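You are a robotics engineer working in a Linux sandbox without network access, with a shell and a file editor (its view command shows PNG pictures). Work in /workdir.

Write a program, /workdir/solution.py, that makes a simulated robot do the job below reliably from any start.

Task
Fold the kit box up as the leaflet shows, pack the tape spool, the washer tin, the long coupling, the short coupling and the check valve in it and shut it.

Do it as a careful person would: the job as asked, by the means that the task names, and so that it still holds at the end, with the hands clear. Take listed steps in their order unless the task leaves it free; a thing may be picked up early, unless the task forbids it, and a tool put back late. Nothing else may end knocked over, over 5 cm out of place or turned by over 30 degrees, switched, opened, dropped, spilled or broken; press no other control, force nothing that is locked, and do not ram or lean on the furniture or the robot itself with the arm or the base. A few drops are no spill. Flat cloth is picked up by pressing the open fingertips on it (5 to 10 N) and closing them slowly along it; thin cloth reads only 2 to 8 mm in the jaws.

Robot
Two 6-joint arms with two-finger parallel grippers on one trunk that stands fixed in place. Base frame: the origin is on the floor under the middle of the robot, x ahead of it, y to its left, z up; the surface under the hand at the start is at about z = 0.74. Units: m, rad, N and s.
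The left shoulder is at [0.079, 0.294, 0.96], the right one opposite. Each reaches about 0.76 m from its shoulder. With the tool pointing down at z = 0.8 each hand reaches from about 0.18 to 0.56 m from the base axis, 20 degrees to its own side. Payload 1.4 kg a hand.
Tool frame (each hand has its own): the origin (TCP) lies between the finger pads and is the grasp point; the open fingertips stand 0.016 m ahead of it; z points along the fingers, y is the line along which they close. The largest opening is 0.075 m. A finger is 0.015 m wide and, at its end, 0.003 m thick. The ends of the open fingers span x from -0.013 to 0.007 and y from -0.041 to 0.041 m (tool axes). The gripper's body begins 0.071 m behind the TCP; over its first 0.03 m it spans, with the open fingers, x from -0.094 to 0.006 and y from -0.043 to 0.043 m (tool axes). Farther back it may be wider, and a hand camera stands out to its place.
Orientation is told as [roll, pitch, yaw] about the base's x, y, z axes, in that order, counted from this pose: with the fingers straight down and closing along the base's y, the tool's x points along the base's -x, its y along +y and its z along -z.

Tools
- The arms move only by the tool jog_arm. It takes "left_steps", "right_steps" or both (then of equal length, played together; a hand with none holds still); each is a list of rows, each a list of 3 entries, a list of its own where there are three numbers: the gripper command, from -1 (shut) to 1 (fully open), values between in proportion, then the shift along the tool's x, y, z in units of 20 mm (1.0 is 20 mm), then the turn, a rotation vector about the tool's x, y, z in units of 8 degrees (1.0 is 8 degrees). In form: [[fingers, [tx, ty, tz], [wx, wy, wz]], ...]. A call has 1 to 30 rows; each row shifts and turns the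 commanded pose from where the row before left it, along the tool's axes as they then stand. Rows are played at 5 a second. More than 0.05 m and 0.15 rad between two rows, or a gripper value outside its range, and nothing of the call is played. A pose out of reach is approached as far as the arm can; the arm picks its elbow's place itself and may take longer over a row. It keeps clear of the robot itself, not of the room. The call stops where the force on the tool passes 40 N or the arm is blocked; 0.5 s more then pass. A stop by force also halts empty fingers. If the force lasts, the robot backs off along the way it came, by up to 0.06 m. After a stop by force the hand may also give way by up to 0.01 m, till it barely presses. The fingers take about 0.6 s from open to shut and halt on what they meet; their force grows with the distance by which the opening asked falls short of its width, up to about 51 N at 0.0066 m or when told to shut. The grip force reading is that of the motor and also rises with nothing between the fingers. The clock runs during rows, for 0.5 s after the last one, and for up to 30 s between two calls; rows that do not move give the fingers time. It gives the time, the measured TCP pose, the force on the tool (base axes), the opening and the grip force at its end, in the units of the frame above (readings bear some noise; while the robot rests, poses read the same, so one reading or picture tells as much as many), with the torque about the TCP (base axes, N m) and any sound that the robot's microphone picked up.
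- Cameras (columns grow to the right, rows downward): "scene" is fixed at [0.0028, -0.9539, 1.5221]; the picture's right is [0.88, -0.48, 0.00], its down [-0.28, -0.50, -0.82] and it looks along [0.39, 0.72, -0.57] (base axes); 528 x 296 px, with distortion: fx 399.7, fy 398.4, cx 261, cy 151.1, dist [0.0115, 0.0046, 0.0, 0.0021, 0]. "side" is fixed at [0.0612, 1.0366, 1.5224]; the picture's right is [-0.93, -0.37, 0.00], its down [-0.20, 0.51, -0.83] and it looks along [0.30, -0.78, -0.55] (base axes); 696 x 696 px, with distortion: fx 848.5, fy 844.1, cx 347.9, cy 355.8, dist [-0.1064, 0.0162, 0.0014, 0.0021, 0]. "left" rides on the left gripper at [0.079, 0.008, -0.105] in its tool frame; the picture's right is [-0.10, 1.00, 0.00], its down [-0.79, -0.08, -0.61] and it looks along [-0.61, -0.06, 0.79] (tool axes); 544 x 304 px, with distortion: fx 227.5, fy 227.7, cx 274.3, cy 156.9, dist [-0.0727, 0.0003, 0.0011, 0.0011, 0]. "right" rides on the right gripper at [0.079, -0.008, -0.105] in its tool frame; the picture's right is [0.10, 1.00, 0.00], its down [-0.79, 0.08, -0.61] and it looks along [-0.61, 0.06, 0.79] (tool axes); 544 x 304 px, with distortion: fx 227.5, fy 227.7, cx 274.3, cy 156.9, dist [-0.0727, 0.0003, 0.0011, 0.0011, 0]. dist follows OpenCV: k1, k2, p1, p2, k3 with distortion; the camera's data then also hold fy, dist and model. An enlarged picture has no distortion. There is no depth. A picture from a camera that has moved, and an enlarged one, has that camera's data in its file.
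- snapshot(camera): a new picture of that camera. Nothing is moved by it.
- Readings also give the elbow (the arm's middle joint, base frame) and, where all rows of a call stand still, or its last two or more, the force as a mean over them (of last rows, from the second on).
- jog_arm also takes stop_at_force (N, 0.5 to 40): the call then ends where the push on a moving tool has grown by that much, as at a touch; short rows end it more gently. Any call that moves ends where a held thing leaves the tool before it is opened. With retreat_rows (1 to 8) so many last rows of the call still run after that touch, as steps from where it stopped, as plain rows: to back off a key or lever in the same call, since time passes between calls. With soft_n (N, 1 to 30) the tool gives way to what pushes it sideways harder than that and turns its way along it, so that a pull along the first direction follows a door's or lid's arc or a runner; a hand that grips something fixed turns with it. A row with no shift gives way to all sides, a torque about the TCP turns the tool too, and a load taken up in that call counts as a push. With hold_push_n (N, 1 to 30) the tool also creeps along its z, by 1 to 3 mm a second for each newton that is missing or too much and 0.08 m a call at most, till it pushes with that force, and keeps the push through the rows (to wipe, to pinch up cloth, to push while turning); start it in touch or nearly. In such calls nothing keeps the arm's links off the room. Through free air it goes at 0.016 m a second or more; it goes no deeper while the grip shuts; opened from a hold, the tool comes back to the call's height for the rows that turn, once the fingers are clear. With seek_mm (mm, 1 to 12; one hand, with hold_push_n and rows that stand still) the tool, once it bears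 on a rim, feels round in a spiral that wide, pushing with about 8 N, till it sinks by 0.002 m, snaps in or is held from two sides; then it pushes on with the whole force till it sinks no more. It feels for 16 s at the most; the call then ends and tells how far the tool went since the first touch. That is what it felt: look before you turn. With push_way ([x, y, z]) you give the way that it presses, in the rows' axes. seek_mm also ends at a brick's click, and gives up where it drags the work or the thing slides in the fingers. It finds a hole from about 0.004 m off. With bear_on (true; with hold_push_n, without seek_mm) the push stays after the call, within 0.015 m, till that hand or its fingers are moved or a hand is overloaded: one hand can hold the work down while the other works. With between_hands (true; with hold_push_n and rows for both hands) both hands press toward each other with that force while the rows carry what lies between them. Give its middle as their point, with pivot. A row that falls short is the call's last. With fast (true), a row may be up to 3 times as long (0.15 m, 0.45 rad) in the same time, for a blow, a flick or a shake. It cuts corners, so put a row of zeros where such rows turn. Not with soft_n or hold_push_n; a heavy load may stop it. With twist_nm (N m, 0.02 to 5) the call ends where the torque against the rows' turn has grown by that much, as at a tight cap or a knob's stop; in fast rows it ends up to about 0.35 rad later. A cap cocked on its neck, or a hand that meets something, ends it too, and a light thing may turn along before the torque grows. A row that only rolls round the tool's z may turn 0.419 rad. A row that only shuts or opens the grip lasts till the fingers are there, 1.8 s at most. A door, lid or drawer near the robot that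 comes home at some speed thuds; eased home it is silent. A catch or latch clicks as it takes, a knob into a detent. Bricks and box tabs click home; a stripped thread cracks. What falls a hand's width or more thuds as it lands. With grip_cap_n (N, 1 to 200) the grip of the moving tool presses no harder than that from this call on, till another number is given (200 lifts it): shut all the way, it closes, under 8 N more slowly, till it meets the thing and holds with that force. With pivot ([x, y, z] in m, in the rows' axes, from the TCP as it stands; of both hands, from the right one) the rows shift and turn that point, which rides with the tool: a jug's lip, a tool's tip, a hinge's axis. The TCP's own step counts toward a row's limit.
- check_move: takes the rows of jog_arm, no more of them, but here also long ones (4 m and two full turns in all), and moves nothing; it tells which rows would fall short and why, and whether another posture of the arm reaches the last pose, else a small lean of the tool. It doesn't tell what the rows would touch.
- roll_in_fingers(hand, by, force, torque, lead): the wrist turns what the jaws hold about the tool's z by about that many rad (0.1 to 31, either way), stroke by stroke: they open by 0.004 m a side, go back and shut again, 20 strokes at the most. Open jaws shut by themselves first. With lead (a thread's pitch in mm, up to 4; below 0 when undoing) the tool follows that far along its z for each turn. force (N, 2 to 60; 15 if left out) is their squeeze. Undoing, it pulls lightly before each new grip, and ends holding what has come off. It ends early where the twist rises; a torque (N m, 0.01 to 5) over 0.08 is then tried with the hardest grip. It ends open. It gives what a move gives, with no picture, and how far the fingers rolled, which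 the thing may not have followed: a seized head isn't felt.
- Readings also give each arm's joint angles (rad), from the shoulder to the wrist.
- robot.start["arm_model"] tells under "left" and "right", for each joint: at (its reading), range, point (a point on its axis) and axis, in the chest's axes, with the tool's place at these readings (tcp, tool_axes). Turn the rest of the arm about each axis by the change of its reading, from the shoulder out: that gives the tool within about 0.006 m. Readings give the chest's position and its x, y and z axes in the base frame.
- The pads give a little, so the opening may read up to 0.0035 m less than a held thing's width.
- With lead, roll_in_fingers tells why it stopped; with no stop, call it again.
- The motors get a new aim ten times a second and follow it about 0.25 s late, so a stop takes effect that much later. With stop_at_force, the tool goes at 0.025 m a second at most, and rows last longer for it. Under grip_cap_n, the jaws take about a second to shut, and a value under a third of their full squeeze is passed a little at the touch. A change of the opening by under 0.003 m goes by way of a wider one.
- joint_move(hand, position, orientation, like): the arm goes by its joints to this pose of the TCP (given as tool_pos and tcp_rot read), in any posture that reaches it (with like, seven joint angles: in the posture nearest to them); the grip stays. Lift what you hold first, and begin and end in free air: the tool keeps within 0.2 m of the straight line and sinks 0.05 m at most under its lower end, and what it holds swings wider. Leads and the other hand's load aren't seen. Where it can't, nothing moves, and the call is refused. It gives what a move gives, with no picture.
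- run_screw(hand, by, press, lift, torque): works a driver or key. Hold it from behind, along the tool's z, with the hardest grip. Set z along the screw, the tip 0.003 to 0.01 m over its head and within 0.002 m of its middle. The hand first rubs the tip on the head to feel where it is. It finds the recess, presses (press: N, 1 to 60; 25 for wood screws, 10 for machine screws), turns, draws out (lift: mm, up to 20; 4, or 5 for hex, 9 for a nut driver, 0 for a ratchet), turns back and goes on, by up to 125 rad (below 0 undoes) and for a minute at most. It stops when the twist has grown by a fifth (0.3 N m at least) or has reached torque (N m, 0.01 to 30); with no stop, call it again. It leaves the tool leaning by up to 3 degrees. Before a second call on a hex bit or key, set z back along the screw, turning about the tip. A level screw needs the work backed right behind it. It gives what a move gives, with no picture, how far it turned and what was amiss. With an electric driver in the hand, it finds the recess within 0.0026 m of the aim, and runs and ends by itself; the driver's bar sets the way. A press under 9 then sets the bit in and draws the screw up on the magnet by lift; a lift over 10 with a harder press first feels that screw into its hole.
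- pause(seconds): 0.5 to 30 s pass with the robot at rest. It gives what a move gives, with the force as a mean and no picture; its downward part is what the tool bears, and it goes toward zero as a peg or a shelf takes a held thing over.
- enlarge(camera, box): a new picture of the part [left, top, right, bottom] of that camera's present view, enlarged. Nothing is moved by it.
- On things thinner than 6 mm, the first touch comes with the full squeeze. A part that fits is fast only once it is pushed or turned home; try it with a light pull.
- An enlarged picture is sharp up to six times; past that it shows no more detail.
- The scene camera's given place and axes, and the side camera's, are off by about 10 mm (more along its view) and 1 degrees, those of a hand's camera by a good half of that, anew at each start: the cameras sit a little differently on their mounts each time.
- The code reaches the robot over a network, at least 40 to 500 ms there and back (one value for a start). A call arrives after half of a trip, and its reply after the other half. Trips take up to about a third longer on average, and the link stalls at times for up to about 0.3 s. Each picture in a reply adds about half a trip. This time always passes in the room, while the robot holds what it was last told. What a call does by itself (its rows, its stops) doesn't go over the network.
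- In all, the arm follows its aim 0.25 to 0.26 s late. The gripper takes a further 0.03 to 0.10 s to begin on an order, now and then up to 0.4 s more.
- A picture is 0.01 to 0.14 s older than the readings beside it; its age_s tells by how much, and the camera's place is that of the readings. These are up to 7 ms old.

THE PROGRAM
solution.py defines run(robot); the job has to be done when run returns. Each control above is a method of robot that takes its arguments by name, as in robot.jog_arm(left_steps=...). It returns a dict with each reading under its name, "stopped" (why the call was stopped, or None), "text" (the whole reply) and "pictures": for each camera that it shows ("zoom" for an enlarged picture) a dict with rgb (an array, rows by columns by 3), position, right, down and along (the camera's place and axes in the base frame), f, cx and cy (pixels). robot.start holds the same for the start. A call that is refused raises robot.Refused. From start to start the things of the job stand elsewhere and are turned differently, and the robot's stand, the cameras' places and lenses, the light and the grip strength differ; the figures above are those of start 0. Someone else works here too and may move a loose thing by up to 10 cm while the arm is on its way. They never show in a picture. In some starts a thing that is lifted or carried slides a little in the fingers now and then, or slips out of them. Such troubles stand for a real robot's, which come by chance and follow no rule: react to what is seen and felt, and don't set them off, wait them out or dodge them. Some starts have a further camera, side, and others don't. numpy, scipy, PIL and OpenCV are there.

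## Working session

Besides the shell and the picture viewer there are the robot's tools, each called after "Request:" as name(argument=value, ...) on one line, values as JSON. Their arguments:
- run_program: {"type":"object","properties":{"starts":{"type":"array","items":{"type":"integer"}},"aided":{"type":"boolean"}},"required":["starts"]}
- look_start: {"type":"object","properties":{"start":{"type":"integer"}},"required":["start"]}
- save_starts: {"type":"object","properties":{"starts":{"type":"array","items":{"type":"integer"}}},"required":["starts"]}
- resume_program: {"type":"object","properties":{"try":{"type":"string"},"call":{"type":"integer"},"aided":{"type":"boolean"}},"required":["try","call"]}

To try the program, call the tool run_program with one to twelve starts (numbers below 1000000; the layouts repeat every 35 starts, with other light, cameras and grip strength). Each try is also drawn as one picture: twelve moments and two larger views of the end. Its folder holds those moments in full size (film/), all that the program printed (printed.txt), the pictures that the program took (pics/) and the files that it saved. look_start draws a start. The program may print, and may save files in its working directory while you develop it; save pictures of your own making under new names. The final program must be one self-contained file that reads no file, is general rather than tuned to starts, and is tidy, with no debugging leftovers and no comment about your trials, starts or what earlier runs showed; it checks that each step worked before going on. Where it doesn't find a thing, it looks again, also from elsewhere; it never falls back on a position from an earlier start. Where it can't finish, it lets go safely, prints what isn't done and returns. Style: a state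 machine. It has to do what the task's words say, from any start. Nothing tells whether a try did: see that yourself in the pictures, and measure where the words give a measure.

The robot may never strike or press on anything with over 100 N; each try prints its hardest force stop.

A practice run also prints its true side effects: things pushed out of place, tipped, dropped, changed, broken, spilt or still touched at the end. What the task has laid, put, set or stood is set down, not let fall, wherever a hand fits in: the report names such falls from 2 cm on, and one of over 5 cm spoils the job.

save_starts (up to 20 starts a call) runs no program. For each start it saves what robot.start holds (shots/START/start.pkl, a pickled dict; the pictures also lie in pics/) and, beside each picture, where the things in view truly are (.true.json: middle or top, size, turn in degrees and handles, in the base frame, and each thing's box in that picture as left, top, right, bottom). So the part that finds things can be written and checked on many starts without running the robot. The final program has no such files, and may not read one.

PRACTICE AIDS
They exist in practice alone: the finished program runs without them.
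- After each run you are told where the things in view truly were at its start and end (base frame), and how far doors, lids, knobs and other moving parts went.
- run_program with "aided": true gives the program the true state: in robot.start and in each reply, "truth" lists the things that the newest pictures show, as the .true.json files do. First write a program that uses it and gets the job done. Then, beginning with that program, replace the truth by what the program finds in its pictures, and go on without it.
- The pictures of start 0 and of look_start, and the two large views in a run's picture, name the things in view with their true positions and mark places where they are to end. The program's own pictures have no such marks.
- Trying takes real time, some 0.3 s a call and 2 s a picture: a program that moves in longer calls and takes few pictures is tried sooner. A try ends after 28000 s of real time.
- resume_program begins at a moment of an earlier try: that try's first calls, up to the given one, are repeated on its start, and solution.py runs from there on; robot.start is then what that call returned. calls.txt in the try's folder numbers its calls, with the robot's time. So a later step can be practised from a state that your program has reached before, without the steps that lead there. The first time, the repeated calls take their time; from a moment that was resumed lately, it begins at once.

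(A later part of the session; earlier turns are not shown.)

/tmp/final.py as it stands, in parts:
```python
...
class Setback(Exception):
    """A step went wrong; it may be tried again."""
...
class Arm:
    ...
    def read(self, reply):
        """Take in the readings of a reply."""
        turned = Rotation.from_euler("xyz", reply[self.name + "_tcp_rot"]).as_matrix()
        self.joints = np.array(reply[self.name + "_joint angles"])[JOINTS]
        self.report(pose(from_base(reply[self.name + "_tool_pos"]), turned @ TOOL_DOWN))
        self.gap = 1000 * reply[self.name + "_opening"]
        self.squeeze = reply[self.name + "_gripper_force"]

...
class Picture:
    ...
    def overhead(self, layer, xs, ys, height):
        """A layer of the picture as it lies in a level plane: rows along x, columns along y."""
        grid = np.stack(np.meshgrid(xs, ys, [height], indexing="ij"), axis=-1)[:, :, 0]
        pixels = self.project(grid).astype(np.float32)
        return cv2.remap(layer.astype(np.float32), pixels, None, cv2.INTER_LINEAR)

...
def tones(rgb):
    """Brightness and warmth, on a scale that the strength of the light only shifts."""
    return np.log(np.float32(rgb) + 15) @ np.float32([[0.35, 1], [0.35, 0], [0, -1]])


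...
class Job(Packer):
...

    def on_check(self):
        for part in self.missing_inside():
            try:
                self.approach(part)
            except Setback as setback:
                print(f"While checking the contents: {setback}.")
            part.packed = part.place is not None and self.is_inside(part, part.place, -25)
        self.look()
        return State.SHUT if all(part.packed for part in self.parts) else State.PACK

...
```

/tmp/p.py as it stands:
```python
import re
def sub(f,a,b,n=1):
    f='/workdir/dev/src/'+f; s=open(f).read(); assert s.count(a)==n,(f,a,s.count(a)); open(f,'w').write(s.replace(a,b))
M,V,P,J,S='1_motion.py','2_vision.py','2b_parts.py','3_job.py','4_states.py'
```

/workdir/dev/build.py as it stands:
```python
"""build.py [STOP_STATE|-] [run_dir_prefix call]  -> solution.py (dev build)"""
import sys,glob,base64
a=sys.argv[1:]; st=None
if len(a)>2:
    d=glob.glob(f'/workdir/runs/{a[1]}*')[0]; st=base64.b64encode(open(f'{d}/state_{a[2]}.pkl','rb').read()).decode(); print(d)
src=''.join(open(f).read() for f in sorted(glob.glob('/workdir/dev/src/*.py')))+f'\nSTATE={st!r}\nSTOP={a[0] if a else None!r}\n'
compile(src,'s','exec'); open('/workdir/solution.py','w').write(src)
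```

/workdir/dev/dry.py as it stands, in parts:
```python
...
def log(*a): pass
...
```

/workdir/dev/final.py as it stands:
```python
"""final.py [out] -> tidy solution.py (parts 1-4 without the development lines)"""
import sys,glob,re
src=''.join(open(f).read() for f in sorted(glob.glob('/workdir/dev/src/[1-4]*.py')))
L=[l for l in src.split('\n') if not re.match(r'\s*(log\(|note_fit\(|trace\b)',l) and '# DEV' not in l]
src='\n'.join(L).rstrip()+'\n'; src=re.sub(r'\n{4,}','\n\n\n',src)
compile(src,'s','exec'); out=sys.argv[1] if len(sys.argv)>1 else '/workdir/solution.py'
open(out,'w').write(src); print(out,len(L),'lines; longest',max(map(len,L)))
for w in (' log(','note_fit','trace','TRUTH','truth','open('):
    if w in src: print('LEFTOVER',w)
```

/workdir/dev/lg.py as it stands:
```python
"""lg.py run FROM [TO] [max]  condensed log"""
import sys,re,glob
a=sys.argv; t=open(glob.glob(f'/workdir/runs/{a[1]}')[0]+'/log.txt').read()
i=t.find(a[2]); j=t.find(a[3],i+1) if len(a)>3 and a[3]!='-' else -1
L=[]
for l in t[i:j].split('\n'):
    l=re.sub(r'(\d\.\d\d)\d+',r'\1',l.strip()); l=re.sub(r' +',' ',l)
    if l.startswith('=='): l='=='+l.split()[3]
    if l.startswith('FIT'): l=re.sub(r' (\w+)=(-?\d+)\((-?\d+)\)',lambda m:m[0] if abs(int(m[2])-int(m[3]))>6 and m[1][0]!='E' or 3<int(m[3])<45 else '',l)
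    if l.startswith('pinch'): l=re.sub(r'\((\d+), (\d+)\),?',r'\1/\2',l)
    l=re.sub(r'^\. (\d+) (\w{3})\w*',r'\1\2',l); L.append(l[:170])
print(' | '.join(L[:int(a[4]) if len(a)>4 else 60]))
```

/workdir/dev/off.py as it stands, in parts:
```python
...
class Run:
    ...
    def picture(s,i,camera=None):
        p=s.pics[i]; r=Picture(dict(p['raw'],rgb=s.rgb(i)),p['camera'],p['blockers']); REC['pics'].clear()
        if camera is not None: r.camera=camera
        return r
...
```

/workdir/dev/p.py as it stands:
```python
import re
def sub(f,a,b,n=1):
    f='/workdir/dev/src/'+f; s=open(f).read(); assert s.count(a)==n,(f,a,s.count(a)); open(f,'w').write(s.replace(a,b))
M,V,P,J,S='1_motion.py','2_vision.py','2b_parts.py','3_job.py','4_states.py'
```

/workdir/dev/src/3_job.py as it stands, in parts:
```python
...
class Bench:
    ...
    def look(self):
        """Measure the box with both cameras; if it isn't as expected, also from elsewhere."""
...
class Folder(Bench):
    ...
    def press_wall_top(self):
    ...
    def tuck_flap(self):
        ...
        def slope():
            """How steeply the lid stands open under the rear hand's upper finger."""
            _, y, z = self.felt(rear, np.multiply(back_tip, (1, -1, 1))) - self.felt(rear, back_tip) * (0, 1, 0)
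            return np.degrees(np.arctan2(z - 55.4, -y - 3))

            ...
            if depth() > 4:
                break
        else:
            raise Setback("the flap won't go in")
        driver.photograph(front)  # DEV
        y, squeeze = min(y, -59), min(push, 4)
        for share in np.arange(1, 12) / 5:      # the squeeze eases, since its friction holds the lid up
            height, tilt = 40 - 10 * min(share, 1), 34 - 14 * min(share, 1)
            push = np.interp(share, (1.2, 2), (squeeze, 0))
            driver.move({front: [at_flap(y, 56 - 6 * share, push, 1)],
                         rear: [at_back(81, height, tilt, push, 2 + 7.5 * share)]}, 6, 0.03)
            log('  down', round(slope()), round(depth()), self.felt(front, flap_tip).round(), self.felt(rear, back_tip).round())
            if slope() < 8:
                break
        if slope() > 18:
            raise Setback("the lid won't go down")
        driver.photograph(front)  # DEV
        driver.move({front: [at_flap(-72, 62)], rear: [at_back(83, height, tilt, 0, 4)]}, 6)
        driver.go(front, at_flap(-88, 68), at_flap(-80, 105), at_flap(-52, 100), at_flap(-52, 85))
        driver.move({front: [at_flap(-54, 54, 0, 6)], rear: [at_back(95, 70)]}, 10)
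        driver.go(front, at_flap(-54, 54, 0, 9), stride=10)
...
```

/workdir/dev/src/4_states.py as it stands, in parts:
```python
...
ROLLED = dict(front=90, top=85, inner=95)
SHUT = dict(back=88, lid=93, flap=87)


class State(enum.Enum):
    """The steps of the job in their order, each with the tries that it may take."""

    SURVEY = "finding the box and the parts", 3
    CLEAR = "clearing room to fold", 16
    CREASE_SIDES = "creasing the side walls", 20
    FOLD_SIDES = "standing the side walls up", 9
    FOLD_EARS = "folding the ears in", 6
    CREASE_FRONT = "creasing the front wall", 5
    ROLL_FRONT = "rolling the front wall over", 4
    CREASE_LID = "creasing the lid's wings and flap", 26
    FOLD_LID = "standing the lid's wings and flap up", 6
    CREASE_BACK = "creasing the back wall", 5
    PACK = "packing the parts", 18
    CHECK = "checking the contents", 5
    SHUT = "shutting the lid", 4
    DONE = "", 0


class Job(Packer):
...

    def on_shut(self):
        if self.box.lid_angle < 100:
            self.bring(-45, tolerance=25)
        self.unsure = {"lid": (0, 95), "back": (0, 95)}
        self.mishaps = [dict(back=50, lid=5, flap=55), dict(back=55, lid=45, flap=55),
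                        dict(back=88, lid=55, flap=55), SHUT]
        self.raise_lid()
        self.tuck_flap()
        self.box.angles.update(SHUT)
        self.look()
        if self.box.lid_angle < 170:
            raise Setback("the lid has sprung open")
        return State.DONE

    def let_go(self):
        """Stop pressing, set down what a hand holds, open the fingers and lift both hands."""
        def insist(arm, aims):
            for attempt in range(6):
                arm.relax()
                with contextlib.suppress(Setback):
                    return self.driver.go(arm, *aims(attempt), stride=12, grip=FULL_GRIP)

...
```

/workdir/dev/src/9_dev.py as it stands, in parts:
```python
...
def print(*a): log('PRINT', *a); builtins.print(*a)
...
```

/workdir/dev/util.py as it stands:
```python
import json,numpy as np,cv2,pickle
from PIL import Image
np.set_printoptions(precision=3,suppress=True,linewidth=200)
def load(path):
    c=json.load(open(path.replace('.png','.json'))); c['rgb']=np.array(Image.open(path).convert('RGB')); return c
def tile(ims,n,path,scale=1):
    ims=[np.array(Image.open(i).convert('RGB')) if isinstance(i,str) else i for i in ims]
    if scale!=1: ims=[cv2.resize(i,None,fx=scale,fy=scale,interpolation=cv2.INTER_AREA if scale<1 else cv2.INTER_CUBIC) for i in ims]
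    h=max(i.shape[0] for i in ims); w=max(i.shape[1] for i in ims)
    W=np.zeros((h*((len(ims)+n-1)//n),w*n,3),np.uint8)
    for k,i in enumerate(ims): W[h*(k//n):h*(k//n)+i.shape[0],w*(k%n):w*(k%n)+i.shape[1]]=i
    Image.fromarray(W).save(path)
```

View /workdir/runs/074_start70/film.png

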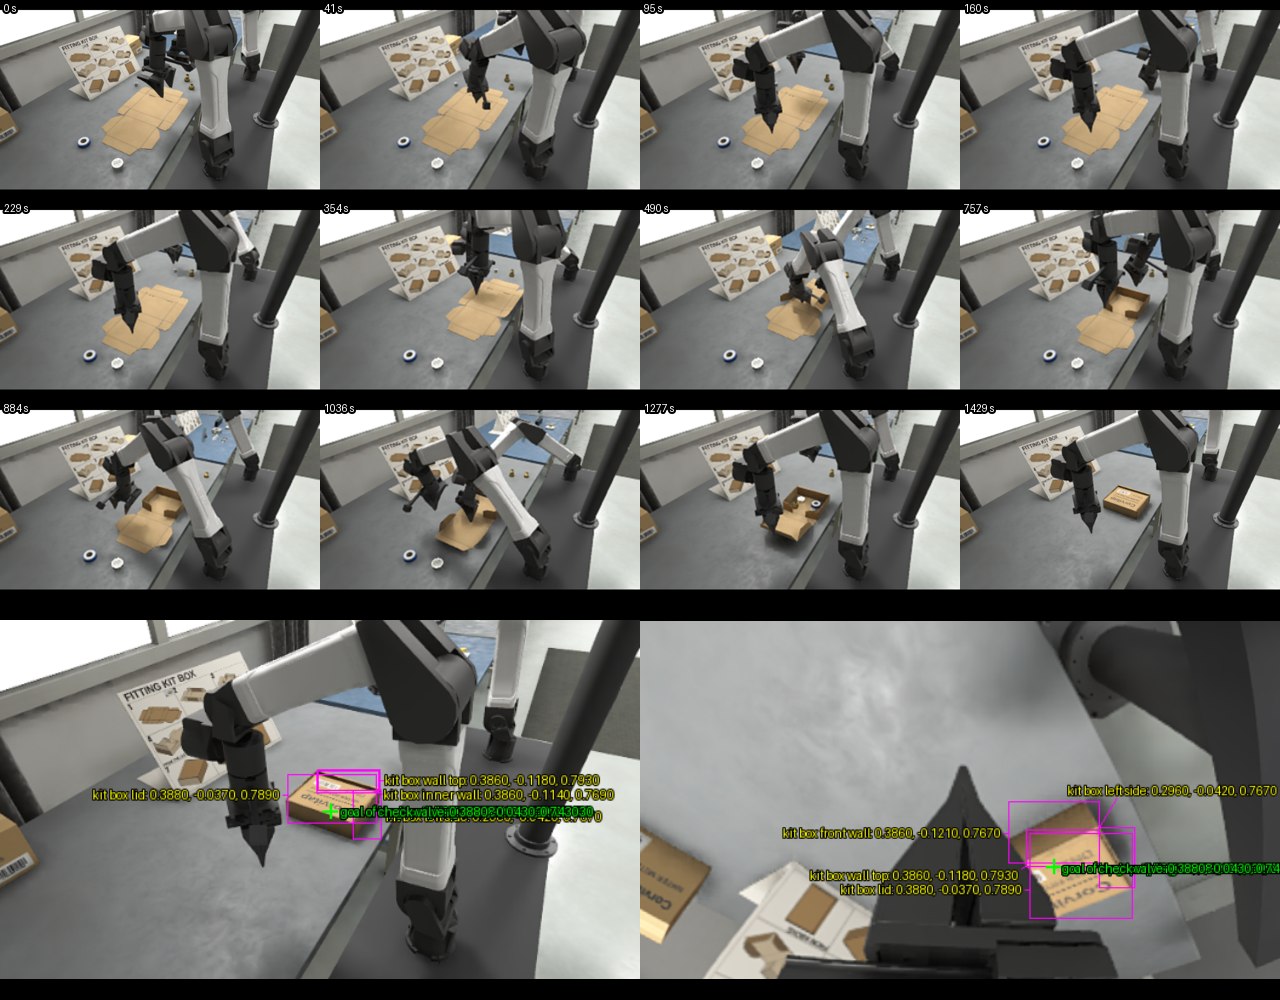

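```bash
cd /workdir && cat > /tmp/ed.py <<'EOF'
exec(open('/workdir/dev/p.py').read())
sub(J,"np.interp(share, (1.2, 2), (squeeze, 0))","np.interp(share, (1, 1.9), (squeeze, 0))")
sub(J,"if slope() < 8:","if slope() < 9:")
sub(S,'''            raise Setback("the lid has sprung open")
        return State.DONE
''','''            raise Setback("the lid has sprung open")
        return State.PRESS_HOME

    def on_press_home(self):
        self.unsure = {"lid": (0, 95), "back": (0, 95)}
        self.mishaps = SPRUNG_OPEN
        self.press_wall_top()
        self.look()
        return State.DONE if self.box.lid_angle > 170 else State.SHUT
''')
sub(S,'''        self.mishaps = [dict(back=50, lid=5, flap=55), dict(back=55, lid=45, flap=55),
                        dict(back=88, lid=55, flap=55), SHUT]
''','''        self.mishaps = [*SPRUNG_OPEN, SHUT]
''')
sub(S,'''SHUT = dict(back=88, lid=93, flap=87)
''','''SHUT = dict(back=88, lid=93, flap=87)
SPRUNG_OPEN = [dict(back=50, lid=5, flap=55), dict(back=55, lid=45, flap=55), dict(back=88, lid=55, flap=55)]
''')
sub(S,'''    SHUT = "shutting the lid", 4
''','''    SHUT = "shutting the lid", 5
    PRESS_HOME = "pressing the front wall home", 3
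''')
sub(S,'''    def on_shut(self):
        if self.box.lid_angle < 100:
''','''    def on_shut(self):
        if self.box.lid_angle > 170:
            return State.PRESS_HOME
        if self.box.lid_angle < 100:
''')
EOF
python /tmp/ed.py; python dev/build.py - 074_start77 599; cat dev/src/2_vision.py
```

```text
/workdir/runs/074_start77
# ---------------------------------------------------------------- the box

CARD = 3.0
WALL = 51.0             # height of the walls
FLAP = 43.0             # width of the lid's wings and flap
HALF_X, HALF_Y = 91.5, 76.5
LID_START, LID_END, WING_X = 127.5, 270.5, 86.9


def describe_blank():
    """Hinges (parent, point, axis) and panel outlines of the flat blank.

    The origin is the middle of the base, y points to the lid and x away from the robot.
    """
    def rectangle(x0, x1, y0, y1):
        return [(x0, y0), (x1, y0), (x1, y1), (x0, y1)]

    hinges = {"front": ("base", (0, -HALF_Y), (-1, 0)), "top": ("front", (0, -127.5), (-1, 0)),
              "inner": ("top", (0, -134.2), (-1, 0)), "back": ("base", (0, HALF_Y), (1, 0)),
              "lid": ("back", (0, LID_START), (1, 0)), "flap": ("lid", (0, LID_END), (1, 0))}
    panels = [("base", rectangle(-HALF_X, HALF_X, -HALF_Y, HALF_Y)),
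              ("front", rectangle(-93, 93, -127.5, -HALF_Y)),
              ("top", rectangle(-89.5, 89.5, -134.2, -127.5)),
              ("inner", [(-86.5, -182.5), (86.5, -182.5), (89, -134.2), (-89, -134.2)]),
              ("back", rectangle(-91.3, 91.3, HALF_Y, LID_START)),
              ("lid", rectangle(-88, 88, LID_START, LID_END)),
              ("flap", [(-82.5, LID_END), (82.5, LID_END), (70.5, 313.3), (-70.5, 313.3)])]
    wing = [(WING_X, 134), (96, 136), (104.5, 141.5), (113, 151), (121.5, 164), (130, 181),
            (130, 247), (WING_X, 264.4)]
    ear = [(95.2, 73), (141, 73), (141, 112), (131, 132), (95.2, 132)]
    for sx in (-1, 1):
        hinges["side", sx] = ("base", (sx * HALF_X, 0), (0, -sx))
        hinges["wing", sx] = ("lid", (sx * WING_X, 0), (0, -sx))
        panels += [(("side", sx), rectangle(sx * HALF_X, sx * 142.2, -73.7, 73.7)),
                   (("wing", sx), np.multiply(wing, (sx, 1))),
                   ("inner", rectangle(sx * 34, sx * 68, -185.7, -175))]
        for sy in (-1, 1):
            hinges["ear", sx, sy] = (("side", sx), (0, sy * 73), (sy, 0))
            panels.append((("ear", sx, sy), np.multiply(ear, (sx, sy))))
    return hinges, [(name, np.c_[outline, np.full(len(outline), CARD / 2)])
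                    for name, outline in panels]


def sample_edges(spacing=5):
    """Panel number, point and direction of samples along all panel edges."""
    samples = []
    for number, (_, outline) in enumerate(PANELS):
        for first, second in zip(outline, np.roll(outline, -1, axis=0)):
            length = np.linalg.norm(second - first)
            count = int(length / spacing) if length > 9 else 0
            samples += [(number, first + (second - first) * (i + 0.5) / count,
                         (second - first) / length) for i in range(count)]
    return [np.array(column) for column in zip(*samples)]


HINGES, PANELS = describe_blank()
EDGE_PANELS, EDGE_POINTS, EDGE_DIRECTIONS = sample_edges()
PANEL_MIDDLES = np.array([outline.mean(axis=0) for _, outline in PANELS])
PANEL_SOLIDS = [np.vstack([outline - UP * CARD / 2, outline + UP * CARD / 2])
                for _, outline in PANELS]


def fold(name, *angles):
    """Where a panel lies in the box's axes, given the hinge angles from the base out to it."""
    if not angles:
        return np.eye(4)
    parent, point, axis = HINGES[name]
    return fold(parent, *angles[:-1]) @ about(np.r_[point, CARD / 2], (*axis, 0), angles[-1])


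class Box(Frame):
    """Place and hinge angles of the box as last seen."""

    def __init__(self, *place):
        super().__init__(*place)
        self.angles = dict.fromkeys(HINGES, 0.0)

    @property
    def lid_angle(self):
        """0 when the lid lies flat on the table, 180 when it is shut."""
        return self.angles["back"] + self.angles["lid"]

    def changed(self, names, values):
        """A copy with another x, y and yaw (the first values) and other angles."""
        result = self.bent(dict(zip(names, values[3:])))
        result.x, result.y, result.yaw = values[:3]
        return result

    def bent(self, angles):
        """A copy with some other angles."""
        result = copy.copy(self)
        result.angles = {**self.angles, **angles}
        return result

    def panel_poses(self):
        poses = {"base": self.transform}
        for name, (parent, _, _) in HINGES.items():
            angle = self.angles[name]
            poses[name] = poses[parent] @ fold(name, angle) if angle else poses[parent]
        return np.array([poses[name] for name, _ in PANELS])

    def edges(self):
        return carry(self.panel_poses()[EDGE_PANELS], EDGE_POINTS)

    def solids(self):
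        return [apply(*pair) for pair in zip(self.panel_poses(), PANEL_SOLIDS)]


# ---------------------------------------------------------------- seeing

class Picture:
    """An undistorted hand camera picture, balanced so that the table is grey."""

    FOCAL, CENTRE, SIZE = 220.0, np.array([320.0, 186.0]), (640, 360)

    def __init__(self, raw, camera, blockers):
        self.camera = camera
        lens = np.array([[raw["f"], 0, raw["cx"]], [0, raw.get("fy", raw["f"]), raw["cy"]], [0, 0, 1]])
        ideal = np.array([[self.FOCAL, 0, self.CENTRE[0]], [0, self.FOCAL, self.CENTRE[1]], [0, 0, 1]])
        columns, rows = cv2.initUndistortRectifyMap(
            lens, np.array(raw.get("dist", np.zeros(5)), float), None, ideal, self.SIZE, cv2.CV_32FC1)
        height, width = raw["rgb"].shape[:2]
        hidden = cv2.dilate(self.silhouette(blockers), np.ones((13, 21), np.uint8))
        self.valid = ((columns > 1) & (columns < width - 2) & (rows > 1) & (rows < height - 2)
                      & (hidden == 0))
        rgb = cv2.remap(raw["rgb"].astype(np.float32), columns, rows, cv2.INTER_LINEAR)
        glaring = rgb > 249
        pixels = rgb[self.valid][::7] + 1
        redness = pixels[:, 0] / pixels[:, 2]
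        grey = pixels[(redness > 0.8) & (redness < 1.3) & (pixels[:, 1] > 40) & (pixels[:, 1] < 240)]
        if len(grey) > 200:
            rgb = np.where(glaring.all(axis=2)[..., None], rgb, rgb * np.median(grey[:, 1:2] / grey, axis=0))
        self.rgb = rgb
        smooth = cv2.GaussianBlur(rgb, (0, 0), 0.7)
        self.warmth = smooth[..., 0] - smooth[..., 2]
        self.glare = glaring.any(axis=2) & (self.warmth < 30)       # card and table look alike there
        least = np.where(glaring.any(axis=2), 0.1, 0.19)
        self.cardness = (np.clip((self.warmth / (smooth[..., 0] + 12) - least) / 0.08, -1, 1)
                         * self.valid * np.where(self.glare, 0.35, 1))

    def project(self, points, camera=None):
        camera = self.camera if camera is None else camera
        seen = (points - camera[:3, 3]) @ camera[:3, :3]
        return self.CENTRE + self.FOCAL * seen[..., :2] / np.maximum(seen[..., 2:], 10)

    def silhouette(self, solids, camera=None):
        """Mask of the pixels that convex solids cover."""
        camera = self.camera if camera is None else camera
        mask = np.zeros(self.SIZE[::-1], np.uint8)
        for solid in solids:
            if ((solid - camera[:3, 3]) @ camera[:3, 2]).max() > 10:
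                hull = cv2.convexHull(np.int32(16 * self.project(solid, camera)))
                cv2.fillConvexPoly(mask, hull, 1, shift=4)
        return mask

    def overhead(self, layer, xs, ys, height):
        """A layer of the picture as it lies in a level plane: rows along x, columns along y."""
        grid = np.stack(np.meshgrid(xs, ys, [height], indexing="ij"), axis=-1)[:, :, 0]
        pixels = self.project(grid).astype(np.float32)
        return cv2.remap(layer.astype(np.float32), pixels, None, cv2.INTER_LINEAR)

    def agreement(self, solids):
        """Card pixels less other pixels within the solids' silhouette."""
        return float(self.cardness[self.silhouette(solids) > self.glare].sum())

    def match_edges(self, box, camera, reach):
        """Pair samples of the box's outline with card edges up to `reach` pixels away.

        Returns their panels, points on the panels, pixels and normals, and the number in view.
        """
        def sample(layer, pixels, order=1):
            return map_coordinates(layer, [pixels[..., 1], pixels[..., 0]], order=order)

        poses = box.panel_poses()[EDGE_PANELS]
        points, faces = carry(poses, EDGE_POINTS), poses[:, :3, 2]
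        pixels = self.project(points, camera)
        along = self.project(carry(poses, EDGE_POINTS + EDGE_DIRECTIONS), camera) - pixels
        normals = along[:, ::-1] * (1, -1) / (np.linalg.norm(along, axis=1)[:, None] + 1e-9)
        inward = self.project(carry(poses, PANEL_MIDDLES[EDGE_PANELS]), camera) - pixels
        normals *= np.where((normals * inward).sum(axis=1) > 0, -1, 1)[:, None]
        facing = np.sign(((camera[:3, 3] - points) * faces).sum(axis=1))[:, None] * CARD / 2
        bulge = ((self.project(points + faces * facing, camera) - pixels) * normals).sum(axis=1)[:, None]
        beyond = pixels + normals * np.abs(bulge)
        pixels = pixels + normals * np.maximum(bulge, 0)
        covered, valid = self.silhouette(box.solids(), camera), self.valid.view(np.uint8)
        visible = (points - camera[:3, 3]) @ camera[:3, 2] > 40
        for distance in (2, 4.5):
            visible &= sample(covered, beyond + distance * normals, 0) == 0
        for distance in (-3, 3):
            visible &= sample(valid, pixels + distance * normals, 0) > 0
        visible &= sample(self.glare.view(np.uint8), pixels - (reach + 1) * normals, 0) == 0
        steps = np.arange(-reach - 3, reach + 3.01, 0.25)
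        lines = pixels[:, None] + normals[:, None] * steps[:, None]
        warmth, cardness = sample(self.warmth, lines), sample(self.cardness, lines)
        drop = ((warmth[:, 8:-16] - warmth[:, 16:-8])
                * (cardness[:, 4:-20] > 0.3) * (cardness[:, 24:] < -0.3))
        found = visible & (drop.max(axis=1) > 8)
        pixels = pixels + normals * steps[12:-12][drop.argmax(axis=1)][:, None]
        local = EDGE_POINTS + UP * facing * (bulge > 0)
        return EDGE_PANELS[found], local[found], pixels[found], normals[found], visible.sum()


def carry(poses, points):
    """Each point by its own pose."""
    return np.einsum("nij,nj->ni", poses[:, :3, :3], points) + poses[:, :3, 3]


def fit_edges(pictures, layout, values, expected, spread, reaches):
    """Adjust values until the box and cameras of layout(values) fit the card's edges.

    Returns the values, their information matrix and the share of the outline that fits.
    """
    def misses(trial):
        box, cameras = layout(trial)
        poses = box.panel_poses()
        return np.concatenate([
            ((picture.project(carry(poses[panels], points), camera) - pixels) * normals).sum(axis=1)
            for picture, camera, (panels, points, pixels, normals, _)
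            in zip(pictures, cameras, matches)])

    spread = np.asarray(spread, float)
    for reach in reaches:
        box, cameras = layout(values)
        matches = [picture.match_edges(box, camera, reach)
                   for picture, camera in zip(pictures, cameras)]
        for _ in range(2):
            miss = misses(values)
            slopes = np.transpose([misses(values + step) - miss
                                   for step in np.diag(spread / 1000)]) * 1000
            change = np.zeros(len(values))
            for _ in range(6):
                weights = 1 / (1 + ((miss + slopes @ change) / (reach / 4)) ** 2)
                information = slopes.T @ (slopes * weights[:, None]) + np.eye(len(values))
                change = -np.linalg.solve(
                    information, slopes.T @ (weights * miss) + (values - expected) / spread)
            values = values + change * spread
    fitting = np.exp(-(misses(values) / 1.5) ** 2).sum() / max(40, sum(match[-1] for match in matches))
    return values, information / np.outer(spread, spread), fitting


def locate_camera(picture, box):
    """Camera pose from which the box looks as in the picture, its information, and the fit."""
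    values, information, fitting = fit_edges(
        [picture], lambda six: (box, [picture.camera @ nudge(six)]), np.zeros(6), 0,
        [20] * 3 + [0.1] * 3, (30, 20, 12, 6, 3, 2))
    return picture.camera @ nudge(values), information, fitting


def search_blank(picture):
    """The likeliest places of the flat blank, one for each way round."""
    cell = 5
    xs, ys = np.arange(-150, 1000, cell), np.arange(-750, 750, cell)
    chart = picture.overhead(picture.cardness, xs, ys, CARD)
    guesses = []
    for mirror in (1, -1):
        scored = []
        for yaw in range(-90, 90, 4):
            template = np.zeros((141, 141), np.float32)
            for solid in Box(0, 0, yaw, mirror).solids():
                outline = np.int32(16 * (solid[:, 1::-1] / cell + 70))
                cv2.fillConvexPoly(template, cv2.convexHull(outline), 1, shift=4)
            _, score, _, (column, row) = cv2.minMaxLoc(cv2.matchTemplate(chart, template, cv2.TM_CCORR))
            scored.append((score, xs[row + 70], ys[column + 70], yaw, mirror))
        guesses.append(Box(*max(scored)[1:]))
    return guesses


def search_box(pictures, box, unsure, radius):
    """The box, moved by up to `radius`, as it covers the most card, and how much that is.

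    `unsure` gives the range of each hinge whose angle is to be found.
    """
    def agreement(values):
        solids = box.changed(names, values).solids()
        return (sum(picture.agreement(solids) for picture in pictures)
                - np.abs(values - expected)[3:].sum())

    names = list(unsure)
    expected = np.array([box.x, box.y, box.yaw] + [box.angles[name] for name in names], float)
    units, shifts = np.eye(len(expected)), np.arange(-radius, radius + 1, 40)
    best = max((expected + x * units[0] + y * units[1] for x in shifts for y in shifts), key=agreement)
    for stride in (20, 8, 3):
        for i, name in enumerate(names, 3):
            angles = np.arange(unsure[name][0], unsure[name][1] + 1, 5)
            best = max([best] + [best + (angle - best[i]) * units[i] for angle in angles], key=agreement)
        steps = [sign * stride * units[i] / (1, 1, 3)[i] for i in range(3) for sign in (1, -1)]
        for _ in range(12):
            previous, best = best, max([best] + [best + step for step in steps], key=agreement)
            if best is previous:
                break
    return box.changed(names, best), agreement(best)


def fit_box(pictures, box, doubts, leeway=30):
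    """The box fitted to the card's edges, and the fit; `doubts` says how far angles may be off."""
    def layout(values):
        wobbles = values[3 + len(names):].reshape(-1, 2)
        return (box.changed(names, values),
                [picture.camera @ nudge((0, 0, 0, *wobble, 0))
                 for picture, wobble in zip(pictures, wobbles)])

    names, still = list(doubts), [0] * 2 * len(pictures)
    expected = np.array([box.x, box.y, box.yaw] + [box.angles[name] for name in names] + still, float)
    spread = [leeway, leeway, leeway / 3, *doubts.values()] + [0.001] * len(still)
    values, _, fitting = fit_edges(pictures, layout, expected, expected, spread, (8, 5, 3, 2))
    return box.changed(names, values), fitting


def find_box(pictures, guesses, unsure, radius):
    """The state of the box that fits the pictures best, and the fit; the first guess is expected."""
    def fitted(box):
        doubts = {name: 3 for name in HINGES if box.angles[name]}
        return fit_box(pictures, box, {**doubts, **dict.fromkeys(unsure, 10)})

    def better(old, new):
        return new if new[1] > old[1] + 0.005 else old

    rough, _ = max((search_box(pictures, guess, unsure, radius) for guess in guesses),
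                   key=lambda found: found[1])
    best = better(fitted(search_box(pictures, guesses[0], {}, radius)[0]), fitted(rough))
    for name, source in itertools.product(unsure, (rough, guesses[0])):
        if abs(source.angles[name] - best[0].angles[name]) > 7:
            best = better(best, fitted(best[0].bent({name: source.angles[name]})))
    return best


def calibrate(arms, views):
    """Fit each arm's joint offsets, footing and camera mount to views of the flat blank.

    A view is (arm, joint readings, blank, camera pose that fits this blank, its information).
    Returns the blank at its fitted place, each view's misfit and the largest correction, both
    in standard deviations.
    """
    def adopt(scaled):
        values = usual + scaled * spread
        for arm, (offsets, footing, mount) in zip(arms, values[:36].reshape(2, 3, 6)):
            arm.offsets, arm.footing = offsets, nudge(footing)
            arm.mount = arm.stated_mount @ nudge(mount)
        return first.changed([], values[36:])

    def misfits(scaled):
        place = adopt(scaled).transform
        rows = [whiten @ difference(place @ relative, arm.true_pose(joints) @ arm.mount)
                for arm, joints, relative, whiten in fixed]
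        # The world's axes are tied to the readings straight ahead of each shoulder.
        rows += [np.ravel([(arm.true_pose(joints) - arm.forward(joints)[0])[:3, 3] / 3
                           for joints in ahead]) for arm in arms]
        return np.array(rows)

    ahead = [arms[0].solve(pose((x, arms[0].points[0, 1], 60), TOOL_DOWN))[0] for x in (300, 450)]
    jitter = np.diag([0.5] * 3 + [0.002] * 3) ** 2
    fixed = [(arm, joints, inverse(blank.transform) @ camera,
              np.linalg.cholesky(np.linalg.inv(np.linalg.inv(information) + jitter)).T)
             for arm, joints, blank, camera, information in views]
    first = views[0][2]
    usual = np.concatenate([np.r_[np.zeros(8), -5, 0.003 * arm.side, -0.019, np.zeros(7)] for arm in arms]
                           + [(first.x, first.y, first.yaw)])
    spread = np.array(([0.04] * 6 + [10, 8, 5, 0.004, 0.004, 0.01] + [5, 5, 12] + [0.01] * 3) * 2
                      + [100, 100, 30])
    scaled = np.zeros(len(usual))
    for _ in range(3):
        miss = misfits(scaled).ravel()
        slopes = np.transpose([misfits(scaled + step / 1000).ravel() - miss
                               for step in np.eye(len(scaled))]) * 1000
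        change, weights = None, np.ones(len(miss))
        for _ in range(8):
            change = -np.linalg.solve(slopes.T @ (slopes * weights[:, None]) + np.eye(len(scaled)),
                                      slopes.T @ (weights * miss) + scaled)
            weights = np.repeat(1 / (1 + ((miss + slopes @ change).reshape(-1, 6) ** 2).mean(axis=1) / 3), 6)
        scaled = scaled + change
    return adopt(scaled), np.abs(misfits(scaled)[:len(views)]).max(axis=1), np.abs(scaled).max()
```

Request:
resume_program(try="074_start77", call=599, aided=true)

```text
start 77: the program ran to its end; ended at 1770 s after 54 calls; force stops 0; side effects: none; picture: runs/076_start77/film.png
truly, at the start (base frame, m): kit box middle [0.48, -0.018, 0.741], turned -177.0 degrees; tape spool middle [0.6, 0.238, 0.748], turned 68.0 degrees; kit box inside top [0.481, -0.019, 0.743], turned -177.0 degrees; washer tin middle [0.388, 0.226, 0.75], turned 156.0 degrees; long coupling middle [0.457, -0.527, 0.761], turned 88.0 degrees; short coupling middle [0.377, -0.417, 0.754], turned -55.0 degrees; check valve middle [0.566, -0.394, 0.752], turned -9.0 degrees; kit box right lid wing middle [0.386, -0.226, 0.741], turned to 0.0 degrees (shut 90.0, open 0.0); kit box lid flap middle [0.498, -0.309, 0.741], turned to 0.0 degrees (shut 90.0, open 0.0); kit box lid middle [0.492, -0.217, 0.741], turned to 0.0 degrees (shut 90.0, open 0.0); kit box right back ear middle [0.37, -0.126, 0.741], turned to 0.0 degrees (shut 90.0, open 0.0); kit box back wall middle [0.487, -0.12, 0.741], turned to -0.0 degrees (shut 90.0, open 0.0); kit box left lid wing middle [0.599, -0.213, 0.741], turned to 0.0 degrees (shut 90.0, open 0.0); kit box right side middle [0.363,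 -0.025, 0.741], turned to 0.0 degrees (shut 90.0, open 0.0); kit box left back ear middle [0.603, -0.112, 0.741], turned to 0.0 degrees (shut 90.0, open 0.0); kit box inner wall middle [0.471, 0.142, 0.741], turned to -0.0 degrees (shut 90.0, open 0.0)
truly, at the end (base frame, m): kit box middle [0.387, 0.048, 0.741], turned -178.0 degrees; tape spool middle [0.34, 0.068, 0.751], turned 33.0 degrees; kit box inside top [0.387, 0.046, 0.743], turned -178.0 degrees; washer tin middle [0.425, 0.072, 0.753], turned 56.0 degrees; long coupling middle [0.382, 0.016, 0.764], turned 103.0 degrees; short coupling middle [0.43, 0.013, 0.757], turned -10.0 degrees; check valve middle [0.34, 0.006, 0.755], turned 90.0 degrees; kit box wall top middle [0.385, 0.122, 0.793], turned to 84.3 degrees (shut 90.0, open 0.0); kit box front wall middle [0.385, 0.125, 0.767], turned to 89.5 degrees (shut 90.0, open 0.0); kit box inner wall middle [0.385, 0.118, 0.768], turned to 96.2 degrees (shut 90.0, open 0.0); kit box lid flap middle [0.385, 0.114, 0.766], turned to 83.8 degrees (shut 90.0, open 0.0); kit box lid middle [0.387, 0.041, 0.79], turned to 94.4 degrees (shut 90.0, open 0.0); kit box right side middle [0.296, 0.046, 0.767], turned to 89.7 degrees (shut 90.0, open 0.0); kit box right lid wing middle [0.301, 0.041, 0.77], turned to 92.9 degrees (shut 90.0, open 0.0); kit box right back ear middle [0.326, -0.027, 0.767], turned to 89.5 degrees (shut 90.0, open 0.0); kit box back wall middle [0.389, -0.029, 0.767], turned to 87.7 degrees (shut 90.0, open 0.0)
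truly, parts that move: kit box right lid wing turns from 90 (shut) to 0 (open) degrees: 0 at the start, 0 to 93.5 on the way, 92.9 at the end; kit box lid flap turns from 90 (shut) to 0 (open) degrees: 0 at the start, 0 to 117.9 on the way, 83.8 at the end; kit box lid turns from 90 (shut) to 0 (open) degrees: 0 at the start, -1 to 94.9 on the way, 94.4 at the end; kit box right back ear turns from 90 (shut) to 0 (open) degrees: 0 at the start, 0 to 90.8 on the way, 89.5 at the end; kit box back wall turns from 90 (shut) to 0 (open) degrees: -0 at the start, -0 to 90.5 on the way, 87.7 at the end; kit box left lid wing turns from 90 (shut) to 0 (open) degrees: 0 at the start, 0 to 94.2 on the way, 93.6 at the end; kit box right side turns from 90 (shut) to 0 (open) degrees: 0 at the start, 0 to 89.7 on the way, 89.7 at the end; kit box left back ear turns from 90 (shut) to 0 (open) degrees: 0 at the start, 0 to 90 on the way, 89.5 at the end
The box is folded, packed and shut.
```

```bash
cd /workdir && python dev/lg.py 076_start77 '  down' '-' 90 | sed 's/| part [^|]*//g'; cat dev/src/2b_parts.py
```

```text
down 24 14 [ -1. -58. 52.] [ 1. 77. 42.] | 626tuc lid=62 | down 21 12 [ -2. -59. 50.] [ 1. 77. 42.] | down 19 10 [ -3. -61. 46.] [ 0. 77. 43.] | 628tuc lid=66 flap=113 | down 17 6 [ -4. -64. 43.] [-0. 78. 43.] | 629tuc lid=69 flap=110 | down 14 3 [ -5. -68. 38.] [-1. 78. 43.] | down 14 2 [ -5. -68. 38.] [-1. 78. 43.] | down 14 1 [ -5. -68. 38.] [-1. 79. 43.] | 632tuc back=86 lid=79 | down 9 -3 [ -5. -69. 37.] [-1. 82. 39.] | 634tuc flap=98 | 635tuc flap=93 | 636tuc back=88 lid=94 flap=86 yaw=2 | pressed [ -2.9 -57.2 48.4] | FIT#0 0.82 385.4 45.6 1.4 (387 48 2) | ==643 | FIT#1 0.83 386.3 46.6 1.3 (387 48 2) | PRINT The box is folded, packed and shut. | END clock 1769.8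 real 113
# ---------------------------------------------------------------- the parts

WHITE, GREY, DARK = [(level,) * 3 for level in (0.96, 0.4, 0.26)]
BLUE, DEEP_BLUE, PALE_BLUE = (0.3, 0.45, 0.67), (0.13, 0.22, 0.35), (0.42, 0.56, 0.74)
NICKEL, DULL_NICKEL = (1.12, 1.08, 1.04), (0.36, 0.34, 0.32)
BRASS, DULL_BRASS, BORE = (0.68, 0.55, 0.33), (0.28, 0.23, 0.13), (0.16, 0.12, 0.06)
# How bright white looks on a part's side and on its end, relative to the ground.
LIGHTINGS = [(1.35, 1.35), (2, 2), (3, 1.5)]
HEADINGS = (None, *range(0, 360, 30))


class Part:
    """A round part to be packed, and where it was last seen.

    Its shape is a stack of (radius, bottom, top, colour of the side, colour of the end).
    """

    def __init__(self, name, shape, grip_height, slot, least_match):
        self.name, self.shape, self.slot, self.least_match = name, shape, slot, least_match
        self.radius, self.length = shape[0][0], shape[-1][2]
        self.upright_grip_height = grip_height
        self.place = None
        self.heading = None         # of its axis, if it lies on its side
        self.sure = False           # whether it was seen clearly
        self.misses = []            # (place, whether upright) of where it has since proved not to be
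        self.packed = False
        self.tries = 0

    @property
    def height(self):
        return self.length if self.heading is None else 2 * self.radius

    @property
    def extent(self):
        return self.radius if self.heading is None else np.hypot(self.radius, self.length / 2)

    @property
    def grip_height(self):
        return self.upright_grip_height if self.heading is None else 3

    def lose(self):
        self.misses.append((self.place, self.heading is None))
        self.place = None

    def doubt(self, place, heading):
        """How much speaks against a sighting. A part topples only near where it went missing."""
        doubt = 0.15 * sum(np.linalg.norm(place - miss) < 20 and upright == (heading is None)
                           for miss, upright in self.misses)
        if heading is None:
            return doubt
        return doubt + 0.06 + np.linalg.norm(place - self.misses[0][0]) / 2000 if self.misses else 1


def list_parts():
    def coupling(length):
        return [(15.3, 0, 13, DULL_BRASS, BRASS), (9, 13, length, BRASS, BRASS),
                (6, length, length, BORE, BORE)]

    return [Part("tape spool", [(25, 0, 17, DEEP_BLUE, BLUE), (21.5, 17, 17, WHITE, WHITE),
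                                (10.6, 17, 17, DARK, DARK)], 3, (-42, -20), 0.55),
            Part("washer tin", [(21, 0, 20, GREY, WHITE)], 4, (40, -22), 0.6),
            Part("check valve", [(10, 0, 24, DULL_NICKEL, NICKEL), (5.8, 24, 24, PALE_BLUE, PALE_BLUE)],
                 6, (-46, 36), 0.3),
            Part("short coupling", coupling(29), 2, (45, 34), 0.5),
            Part("long coupling", coupling(43), 2, (-2, 30), 0.5)]


def disc(size):
    return cv2.getStructuringElement(cv2.MORPH_ELLIPSE, (size, size))


def tones(rgb):
    """Brightness and warmth, on a scale that the strength of the light only shifts."""
    return np.log(np.float32(rgb) + 15) @ np.float32([[0.35, 1], [0.35, 0], [0, -1]])


class Patch:
    """What a picture shows around a spot, square to the line of sight and at a fixed scale."""

    PITCH, SIZE = 1.25, 121

    def __init__(self, picture, spot):
        self.eye, self.middle = picture.camera[:3, 3], np.r_[spot[:2], 15]
        self.distance = np.linalg.norm(self.middle - self.eye)
        ahead = (self.middle - self.eye) / self.distance
        across = np.cross(picture.camera[:3, 1], ahead)
        across /= np.linalg.norm(across)
        self.axes = np.array([across, np.cross(ahead, across), ahead])
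        offsets = self.PITCH * (np.mgrid[:self.SIZE, :self.SIZE].T - self.SIZE // 2)
        pixels = picture.project(self.middle + offsets @ self.axes[:2]).astype(np.float32)
        valid, card = (cv2.remap(mask.view(np.uint8), pixels, None, cv2.INTER_NEAREST)
                       for mask in (picture.valid, picture.cardness > 0))
        self.in_view = valid[45:-45, 45:-45].mean() > 0.8
        if self.in_view:
            inner = np.s_[25:-25, 25:-25]
            if card[inner].sum() < 0.5 * valid[inner].sum():    # on the table: leave the card out
                sheet = cv2.dilate(cv2.erode(card | 1 - valid, disc(39)), disc(47))
                valid[(sheet & cv2.dilate(card, disc(5))) > 0] = 0
            self.valid = np.float32(valid)
            rgb = cv2.remap(picture.rgb, pixels, None, cv2.INTER_LINEAR)
            ground = np.median(np.vstack([rgb[inner][valid[inner] > 0], rgb[0, :1]]), axis=0)
            self.level, self.ground = ground[2], tones(ground)
            self.excess = (tones(rgb) - self.ground) * self.valid[..., None]

    def render(self, part, heading, lighting):
        """Tones and cover of the part as it would look in the middle of the patch."""
        turned = np.eye(3) if heading is None else spin(UP, heading) @ spin((0, 1, 0), 90)
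        faces_us = turned[:, 2] @ self.axes[2] < 0
        circle = np.c_[np.transpose(cos_sin(np.arange(0, 360, 15))), np.zeros(24)]
        canvas = np.zeros((219, 219, 3), np.float32)
        for radius, bottom, top, side, end in part.shape[::1 if faces_us else -1]:
            rims = [radius * circle + UP * (z - part.length / 2) for z in (bottom, top)]
            for points, colour, white in zip((np.vstack(rims), rims[int(faces_us)]), (side, end), lighting):
                seen = points @ turned.T @ self.axes.T
                pixels = 109 + 3 * seen[:, :2] / self.PITCH / (1 + seen[:, 2:] / self.distance)
                tone = tones(np.minimum(white * self.level * np.array(colour), 255)) - self.ground
                cv2.fillConvexPoly(canvas, cv2.convexHull(np.int32(pixels.round())), (*tone.tolist(), 1))
        brightness, warmth, cover = cv2.split(cv2.resize(canvas, (73, 73), interpolation=cv2.INTER_AREA))
        pixel = self.distance / Picture.FOCAL / self.PITCH
        return cv2.merge([cv2.GaussianBlur(brightness, (0, 0), 0.8 * pixel),
                          cv2.GaussianBlur(warmth, (0, 0), 1.4 * pixel)]), cover

    def match(self, part, heading, reach):
        """The share of the local contrast that the part explains, and its best place."""
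        def total(image, kernel):
            return cv2.matchTemplate(image, kernel, cv2.TM_CCORR)

        def explained(lighting):
            looks, cover = self.render(part, heading, lighting)
            around = cv2.dilate(np.float32(cover > 0.3), disc(15))
            gain = 2 * total(self.excess, looks) - total(self.valid, (looks ** 2).sum(axis=2))
            return gain / total((self.excess ** 2).sum(axis=2) + 0.001, around)

        share = np.max([explained(lighting) for lighting in LIGHTINGS], axis=0)
        shifts = self.PITCH * (np.mgrid[:len(share), :len(share)].T - len(share) // 2)
        share[np.linalg.norm(shifts, axis=2) > reach] = -1
        weights = np.maximum(share - share.max() + 0.05, 0)[..., None]
        sight = self.middle + (shifts * weights).sum(axis=(0, 1)) / weights.sum() @ self.axes[:2] - self.eye
        height = part.length / 2 if heading is None else part.radius
        return share.max(), (self.eye + sight * (height - self.eye[2]) / sight[2])[:2]


def odd_spots(picture):
    """Places on the table where something small stands out from its surroundings."""
    cell = 3
    xs, ys = np.arange(150, 830, cell), np.arange(-660, 660, cell)
    valid = picture.overhead(picture.valid, xs, ys, 15) > 0.99
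    rgb = picture.overhead(picture.rgb, xs, ys, 15).clip(0, 255)
    rgb[~valid] = np.median(picture.rgb[picture.valid], axis=0)
    contrast = np.linalg.norm(tones(rgb) - tones(cv2.medianBlur(rgb.astype(np.uint8), 35)), axis=2)
    contrast = cv2.GaussianBlur(np.minimum(contrast, 0.6), (0, 0), 3.5)
    peaks = (contrast == cv2.dilate(contrast, np.ones((9, 9), np.uint8))) & (contrast > 0.06)
    return [np.array([xs[row], ys[column]]) for row, column in np.argwhere(peaks)]


def find_parts(pictures, parts, taken=()):
    """Sightings {part: (place, heading, whether sure)} that hold up in all pictures of the place."""
    def near(first, second, distance):
        return np.linalg.norm(first - second) < distance

    guesses = []
    for picture in pictures:
        for patch in (Patch(picture, spot) for spot in odd_spots(picture)):
            if patch.in_view and patch.distance < 650:
                guesses += [(*patch.match(part, heading, 30), part, heading)
                            for part in parts for heading in HEADINGS
                            if part.doubt(patch.middle[:2], heading) < 0.35]
    checked = []
    for score, place, part, heading in sorted(guesses, key=lambda guess: -guess[0]):
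        if score > 0.3 and not any(part is old[2] and near(place, old[1], 15) for old in checked):
            patches = [patch for patch in (Patch(picture, place) for picture in pictures) if patch.in_view]
            if patches:
                scores, places = map(np.array, zip(*(patch.match(part, heading, 8) for patch in patches)))
                weights = np.array([patch.distance ** -3 for patch in patches])
                checked.append((np.average(scores.clip(0), weights=weights) - part.doubt(place, heading),
                                np.average(places, 0, weights * scores.clip(0.01)), part, heading))
    found, taken = {}, list(taken)
    for score, place, part, heading in sorted(checked, key=lambda guess: -guess[0]):
        if (score > part.least_match and part not in found and (np.abs(place) < (790, 625)).all()
                and not any(near(place, other, 20) for other in taken)):
            log('  found', part.name, round(score, 2), place.round(), heading)
            found[part] = place, heading, score > 0.5
            taken.append(place)
    return found


def find_table_edge(pictures):
    """The x of the table's near edge: the line along y at which the pictures change most."""
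    xs, ys = np.arange(170, 350, 2), np.arange(-450, 450, 4)
    strength, seen = np.zeros(len(xs) - 4), np.zeros(len(xs) - 4)
    for picture in pictures:
        bare = picture.overhead(picture.valid & (picture.cardness < 0), xs, ys, 0) > 0.99
        bare = cv2.erode(bare.astype(np.uint8), np.ones((9, 5), np.uint8))[2:-2]
        tones = np.log(picture.overhead(picture.rgb, xs, ys, 0) + 10) @ [[0, -2], [1, 4], [0, -2]]
        change = np.clip(tones[4:] - tones[:-4], -0.15, 0.15) * bare[..., None]
        strength += np.linalg.norm(change.sum(axis=1), axis=1)
        seen += bare.sum(axis=1)
    strength /= seen + 150
    log('  edge', xs[2 + strength.argmax()], round(strength.max(), 3))
    return xs[2 + strength.argmax()] if strength.max() > 0.04 else xs[0]
```

```bash
cd /workdir && python - <<'EOF'
exec(open('/workdir/dev/off.py').read())
for s in ('075_start77','076_start77'):
    R=Run(s)
    for p in R.pics:
        t=p['truth']; print(s,R.calls[p['call']]['n'],*[f"{k}={t['kit box '+k]['now']}" for k in ('wall top','inner wall','front wall','lid','lid flap')])
    print([l for c in R.calls for l in c['r']['text'].split('\n') if 'heard' in l])
print(t['kit box inner wall'], t['kit box'])
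EOF
```

```text
075_start77 617 wall top=82.4 inner wall=96.7 front wall=89.5 lid=63.5 lid flap=52.2
075_start77 623 wall top=82.4 inner wall=96.7 front wall=89.5 lid=55.8 lid flap=103.2
075_start77 634 wall top=82.4 inner wall=96.7 front wall=89.5 lid=80.7 lid flap=108.5
075_start77 643 wall top=82.5 inner wall=96.7 front wall=89.5 lid=94.7 lid flap=85.1
075_start77 644 wall top=82.5 inner wall=96.7 front wall=89.5 lid=94.7 lid flap=85.1
[]
076_start77 618 wall top=82.1 inner wall=97.0 front wall=89.5 lid=60.9 lid flap=51.7
076_start77 624 wall top=82.1 inner wall=97.0 front wall=89.5 lid=55.1 lid flap=106.0
076_start77 633 wall top=82.2 inner wall=97.0 front wall=89.5 lid=79.4 lid flap=108.5
076_start77 642 wall top=82.2 inner wall=97.0 front wall=89.5 lid=94.9 lid flap=84.9
076_start77 643 wall top=82.2 inner wall=97.0 front wall=89.5 lid=94.9 lid flap=84.9
076_start77 650 wall top=84.3 inner wall=96.2 front wall=89.5 lid=94.4 lid flap=83.8
076_start77 651 wall top=84.3 inner wall=96.2 front wall=89.5 lid=94.4 lid flap=83.8
[]
{'name': 'kit box inner wall', 'centre': [0.385, 0.118, 0.768], 'handles': [[0.385, 0.118, 0.751]], 'moves': 'turns', 'axis': [1.0, 0.03, 0.0], 'pivot': [0.385, 0.118, 0.793], 'now': 96.2, 'shut_open': [90.0, 0.0]} {'name': 'kit box', 'centre': [0.387, 0.048, 0.741], 'size': [0.183, 0.153, 0.003], 'yaw': -178.0, 'tilt': 0, 'foot_top_z': [0.74, 0.743]}
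```

```bash
cd /workdir && cat > /tmp/ed.py <<'EOF'
exec(open('/workdir/dev/p.py').read())
sub(S,'''    def on_check(self):
''','''    def on_check(self):
        if not all(part.packed for part in self.parts):
            return State.PACK
''')
sub(P,'''        tones = np.log(picture.overhead(picture.rgb, xs, ys, 0) + 10) @ [[0, -2], [1, 4], [0, -2]]
        change = np.clip(tones[4:] - tones[:-4], -0.15, 0.15) * bare[..., None]
''','''        shades = np.log(picture.overhead(picture.rgb, xs, ys, 0) + 10) @ [[0, -2], [1, 4], [0, -2]]
        change = np.clip(shades[4:] - shades[:-4], -0.15, 0.15) * bare[..., None]
''')
EOF
python /tmp/ed.py; grep -n "Dropped" dev/src/*.py
python dev/dry.py 3:250 2>&1 | tail -3; python dev/build.py -
```

```text
dev/src/1_motion.py:27:class Dropped(Setback):
dev/src/1_motion.py:375:                raise (Dropped if carrying else Setback)("a move was stopped")
   CREASE_SIDES drag>travel far -622 
   CREASE_SIDES bring>drag far -622 
  sim s 1300 {'SURVEY': 91, 'CLEAR': 50, 'CREASE_SI': 182, 'FOLD_SIDE': 92, 'FOLD_EARS': 170, 'CREASE_FR': 28, 'ROLL_FRON': 64, 'CREASE_LI': 238, 'FOLD_LID': 93, 'CREASE_BA': 34, 'PACK': 138, 'CHECK': 15, 'SHUT': 87, 'PRESS_HOM': 17} real 29
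```

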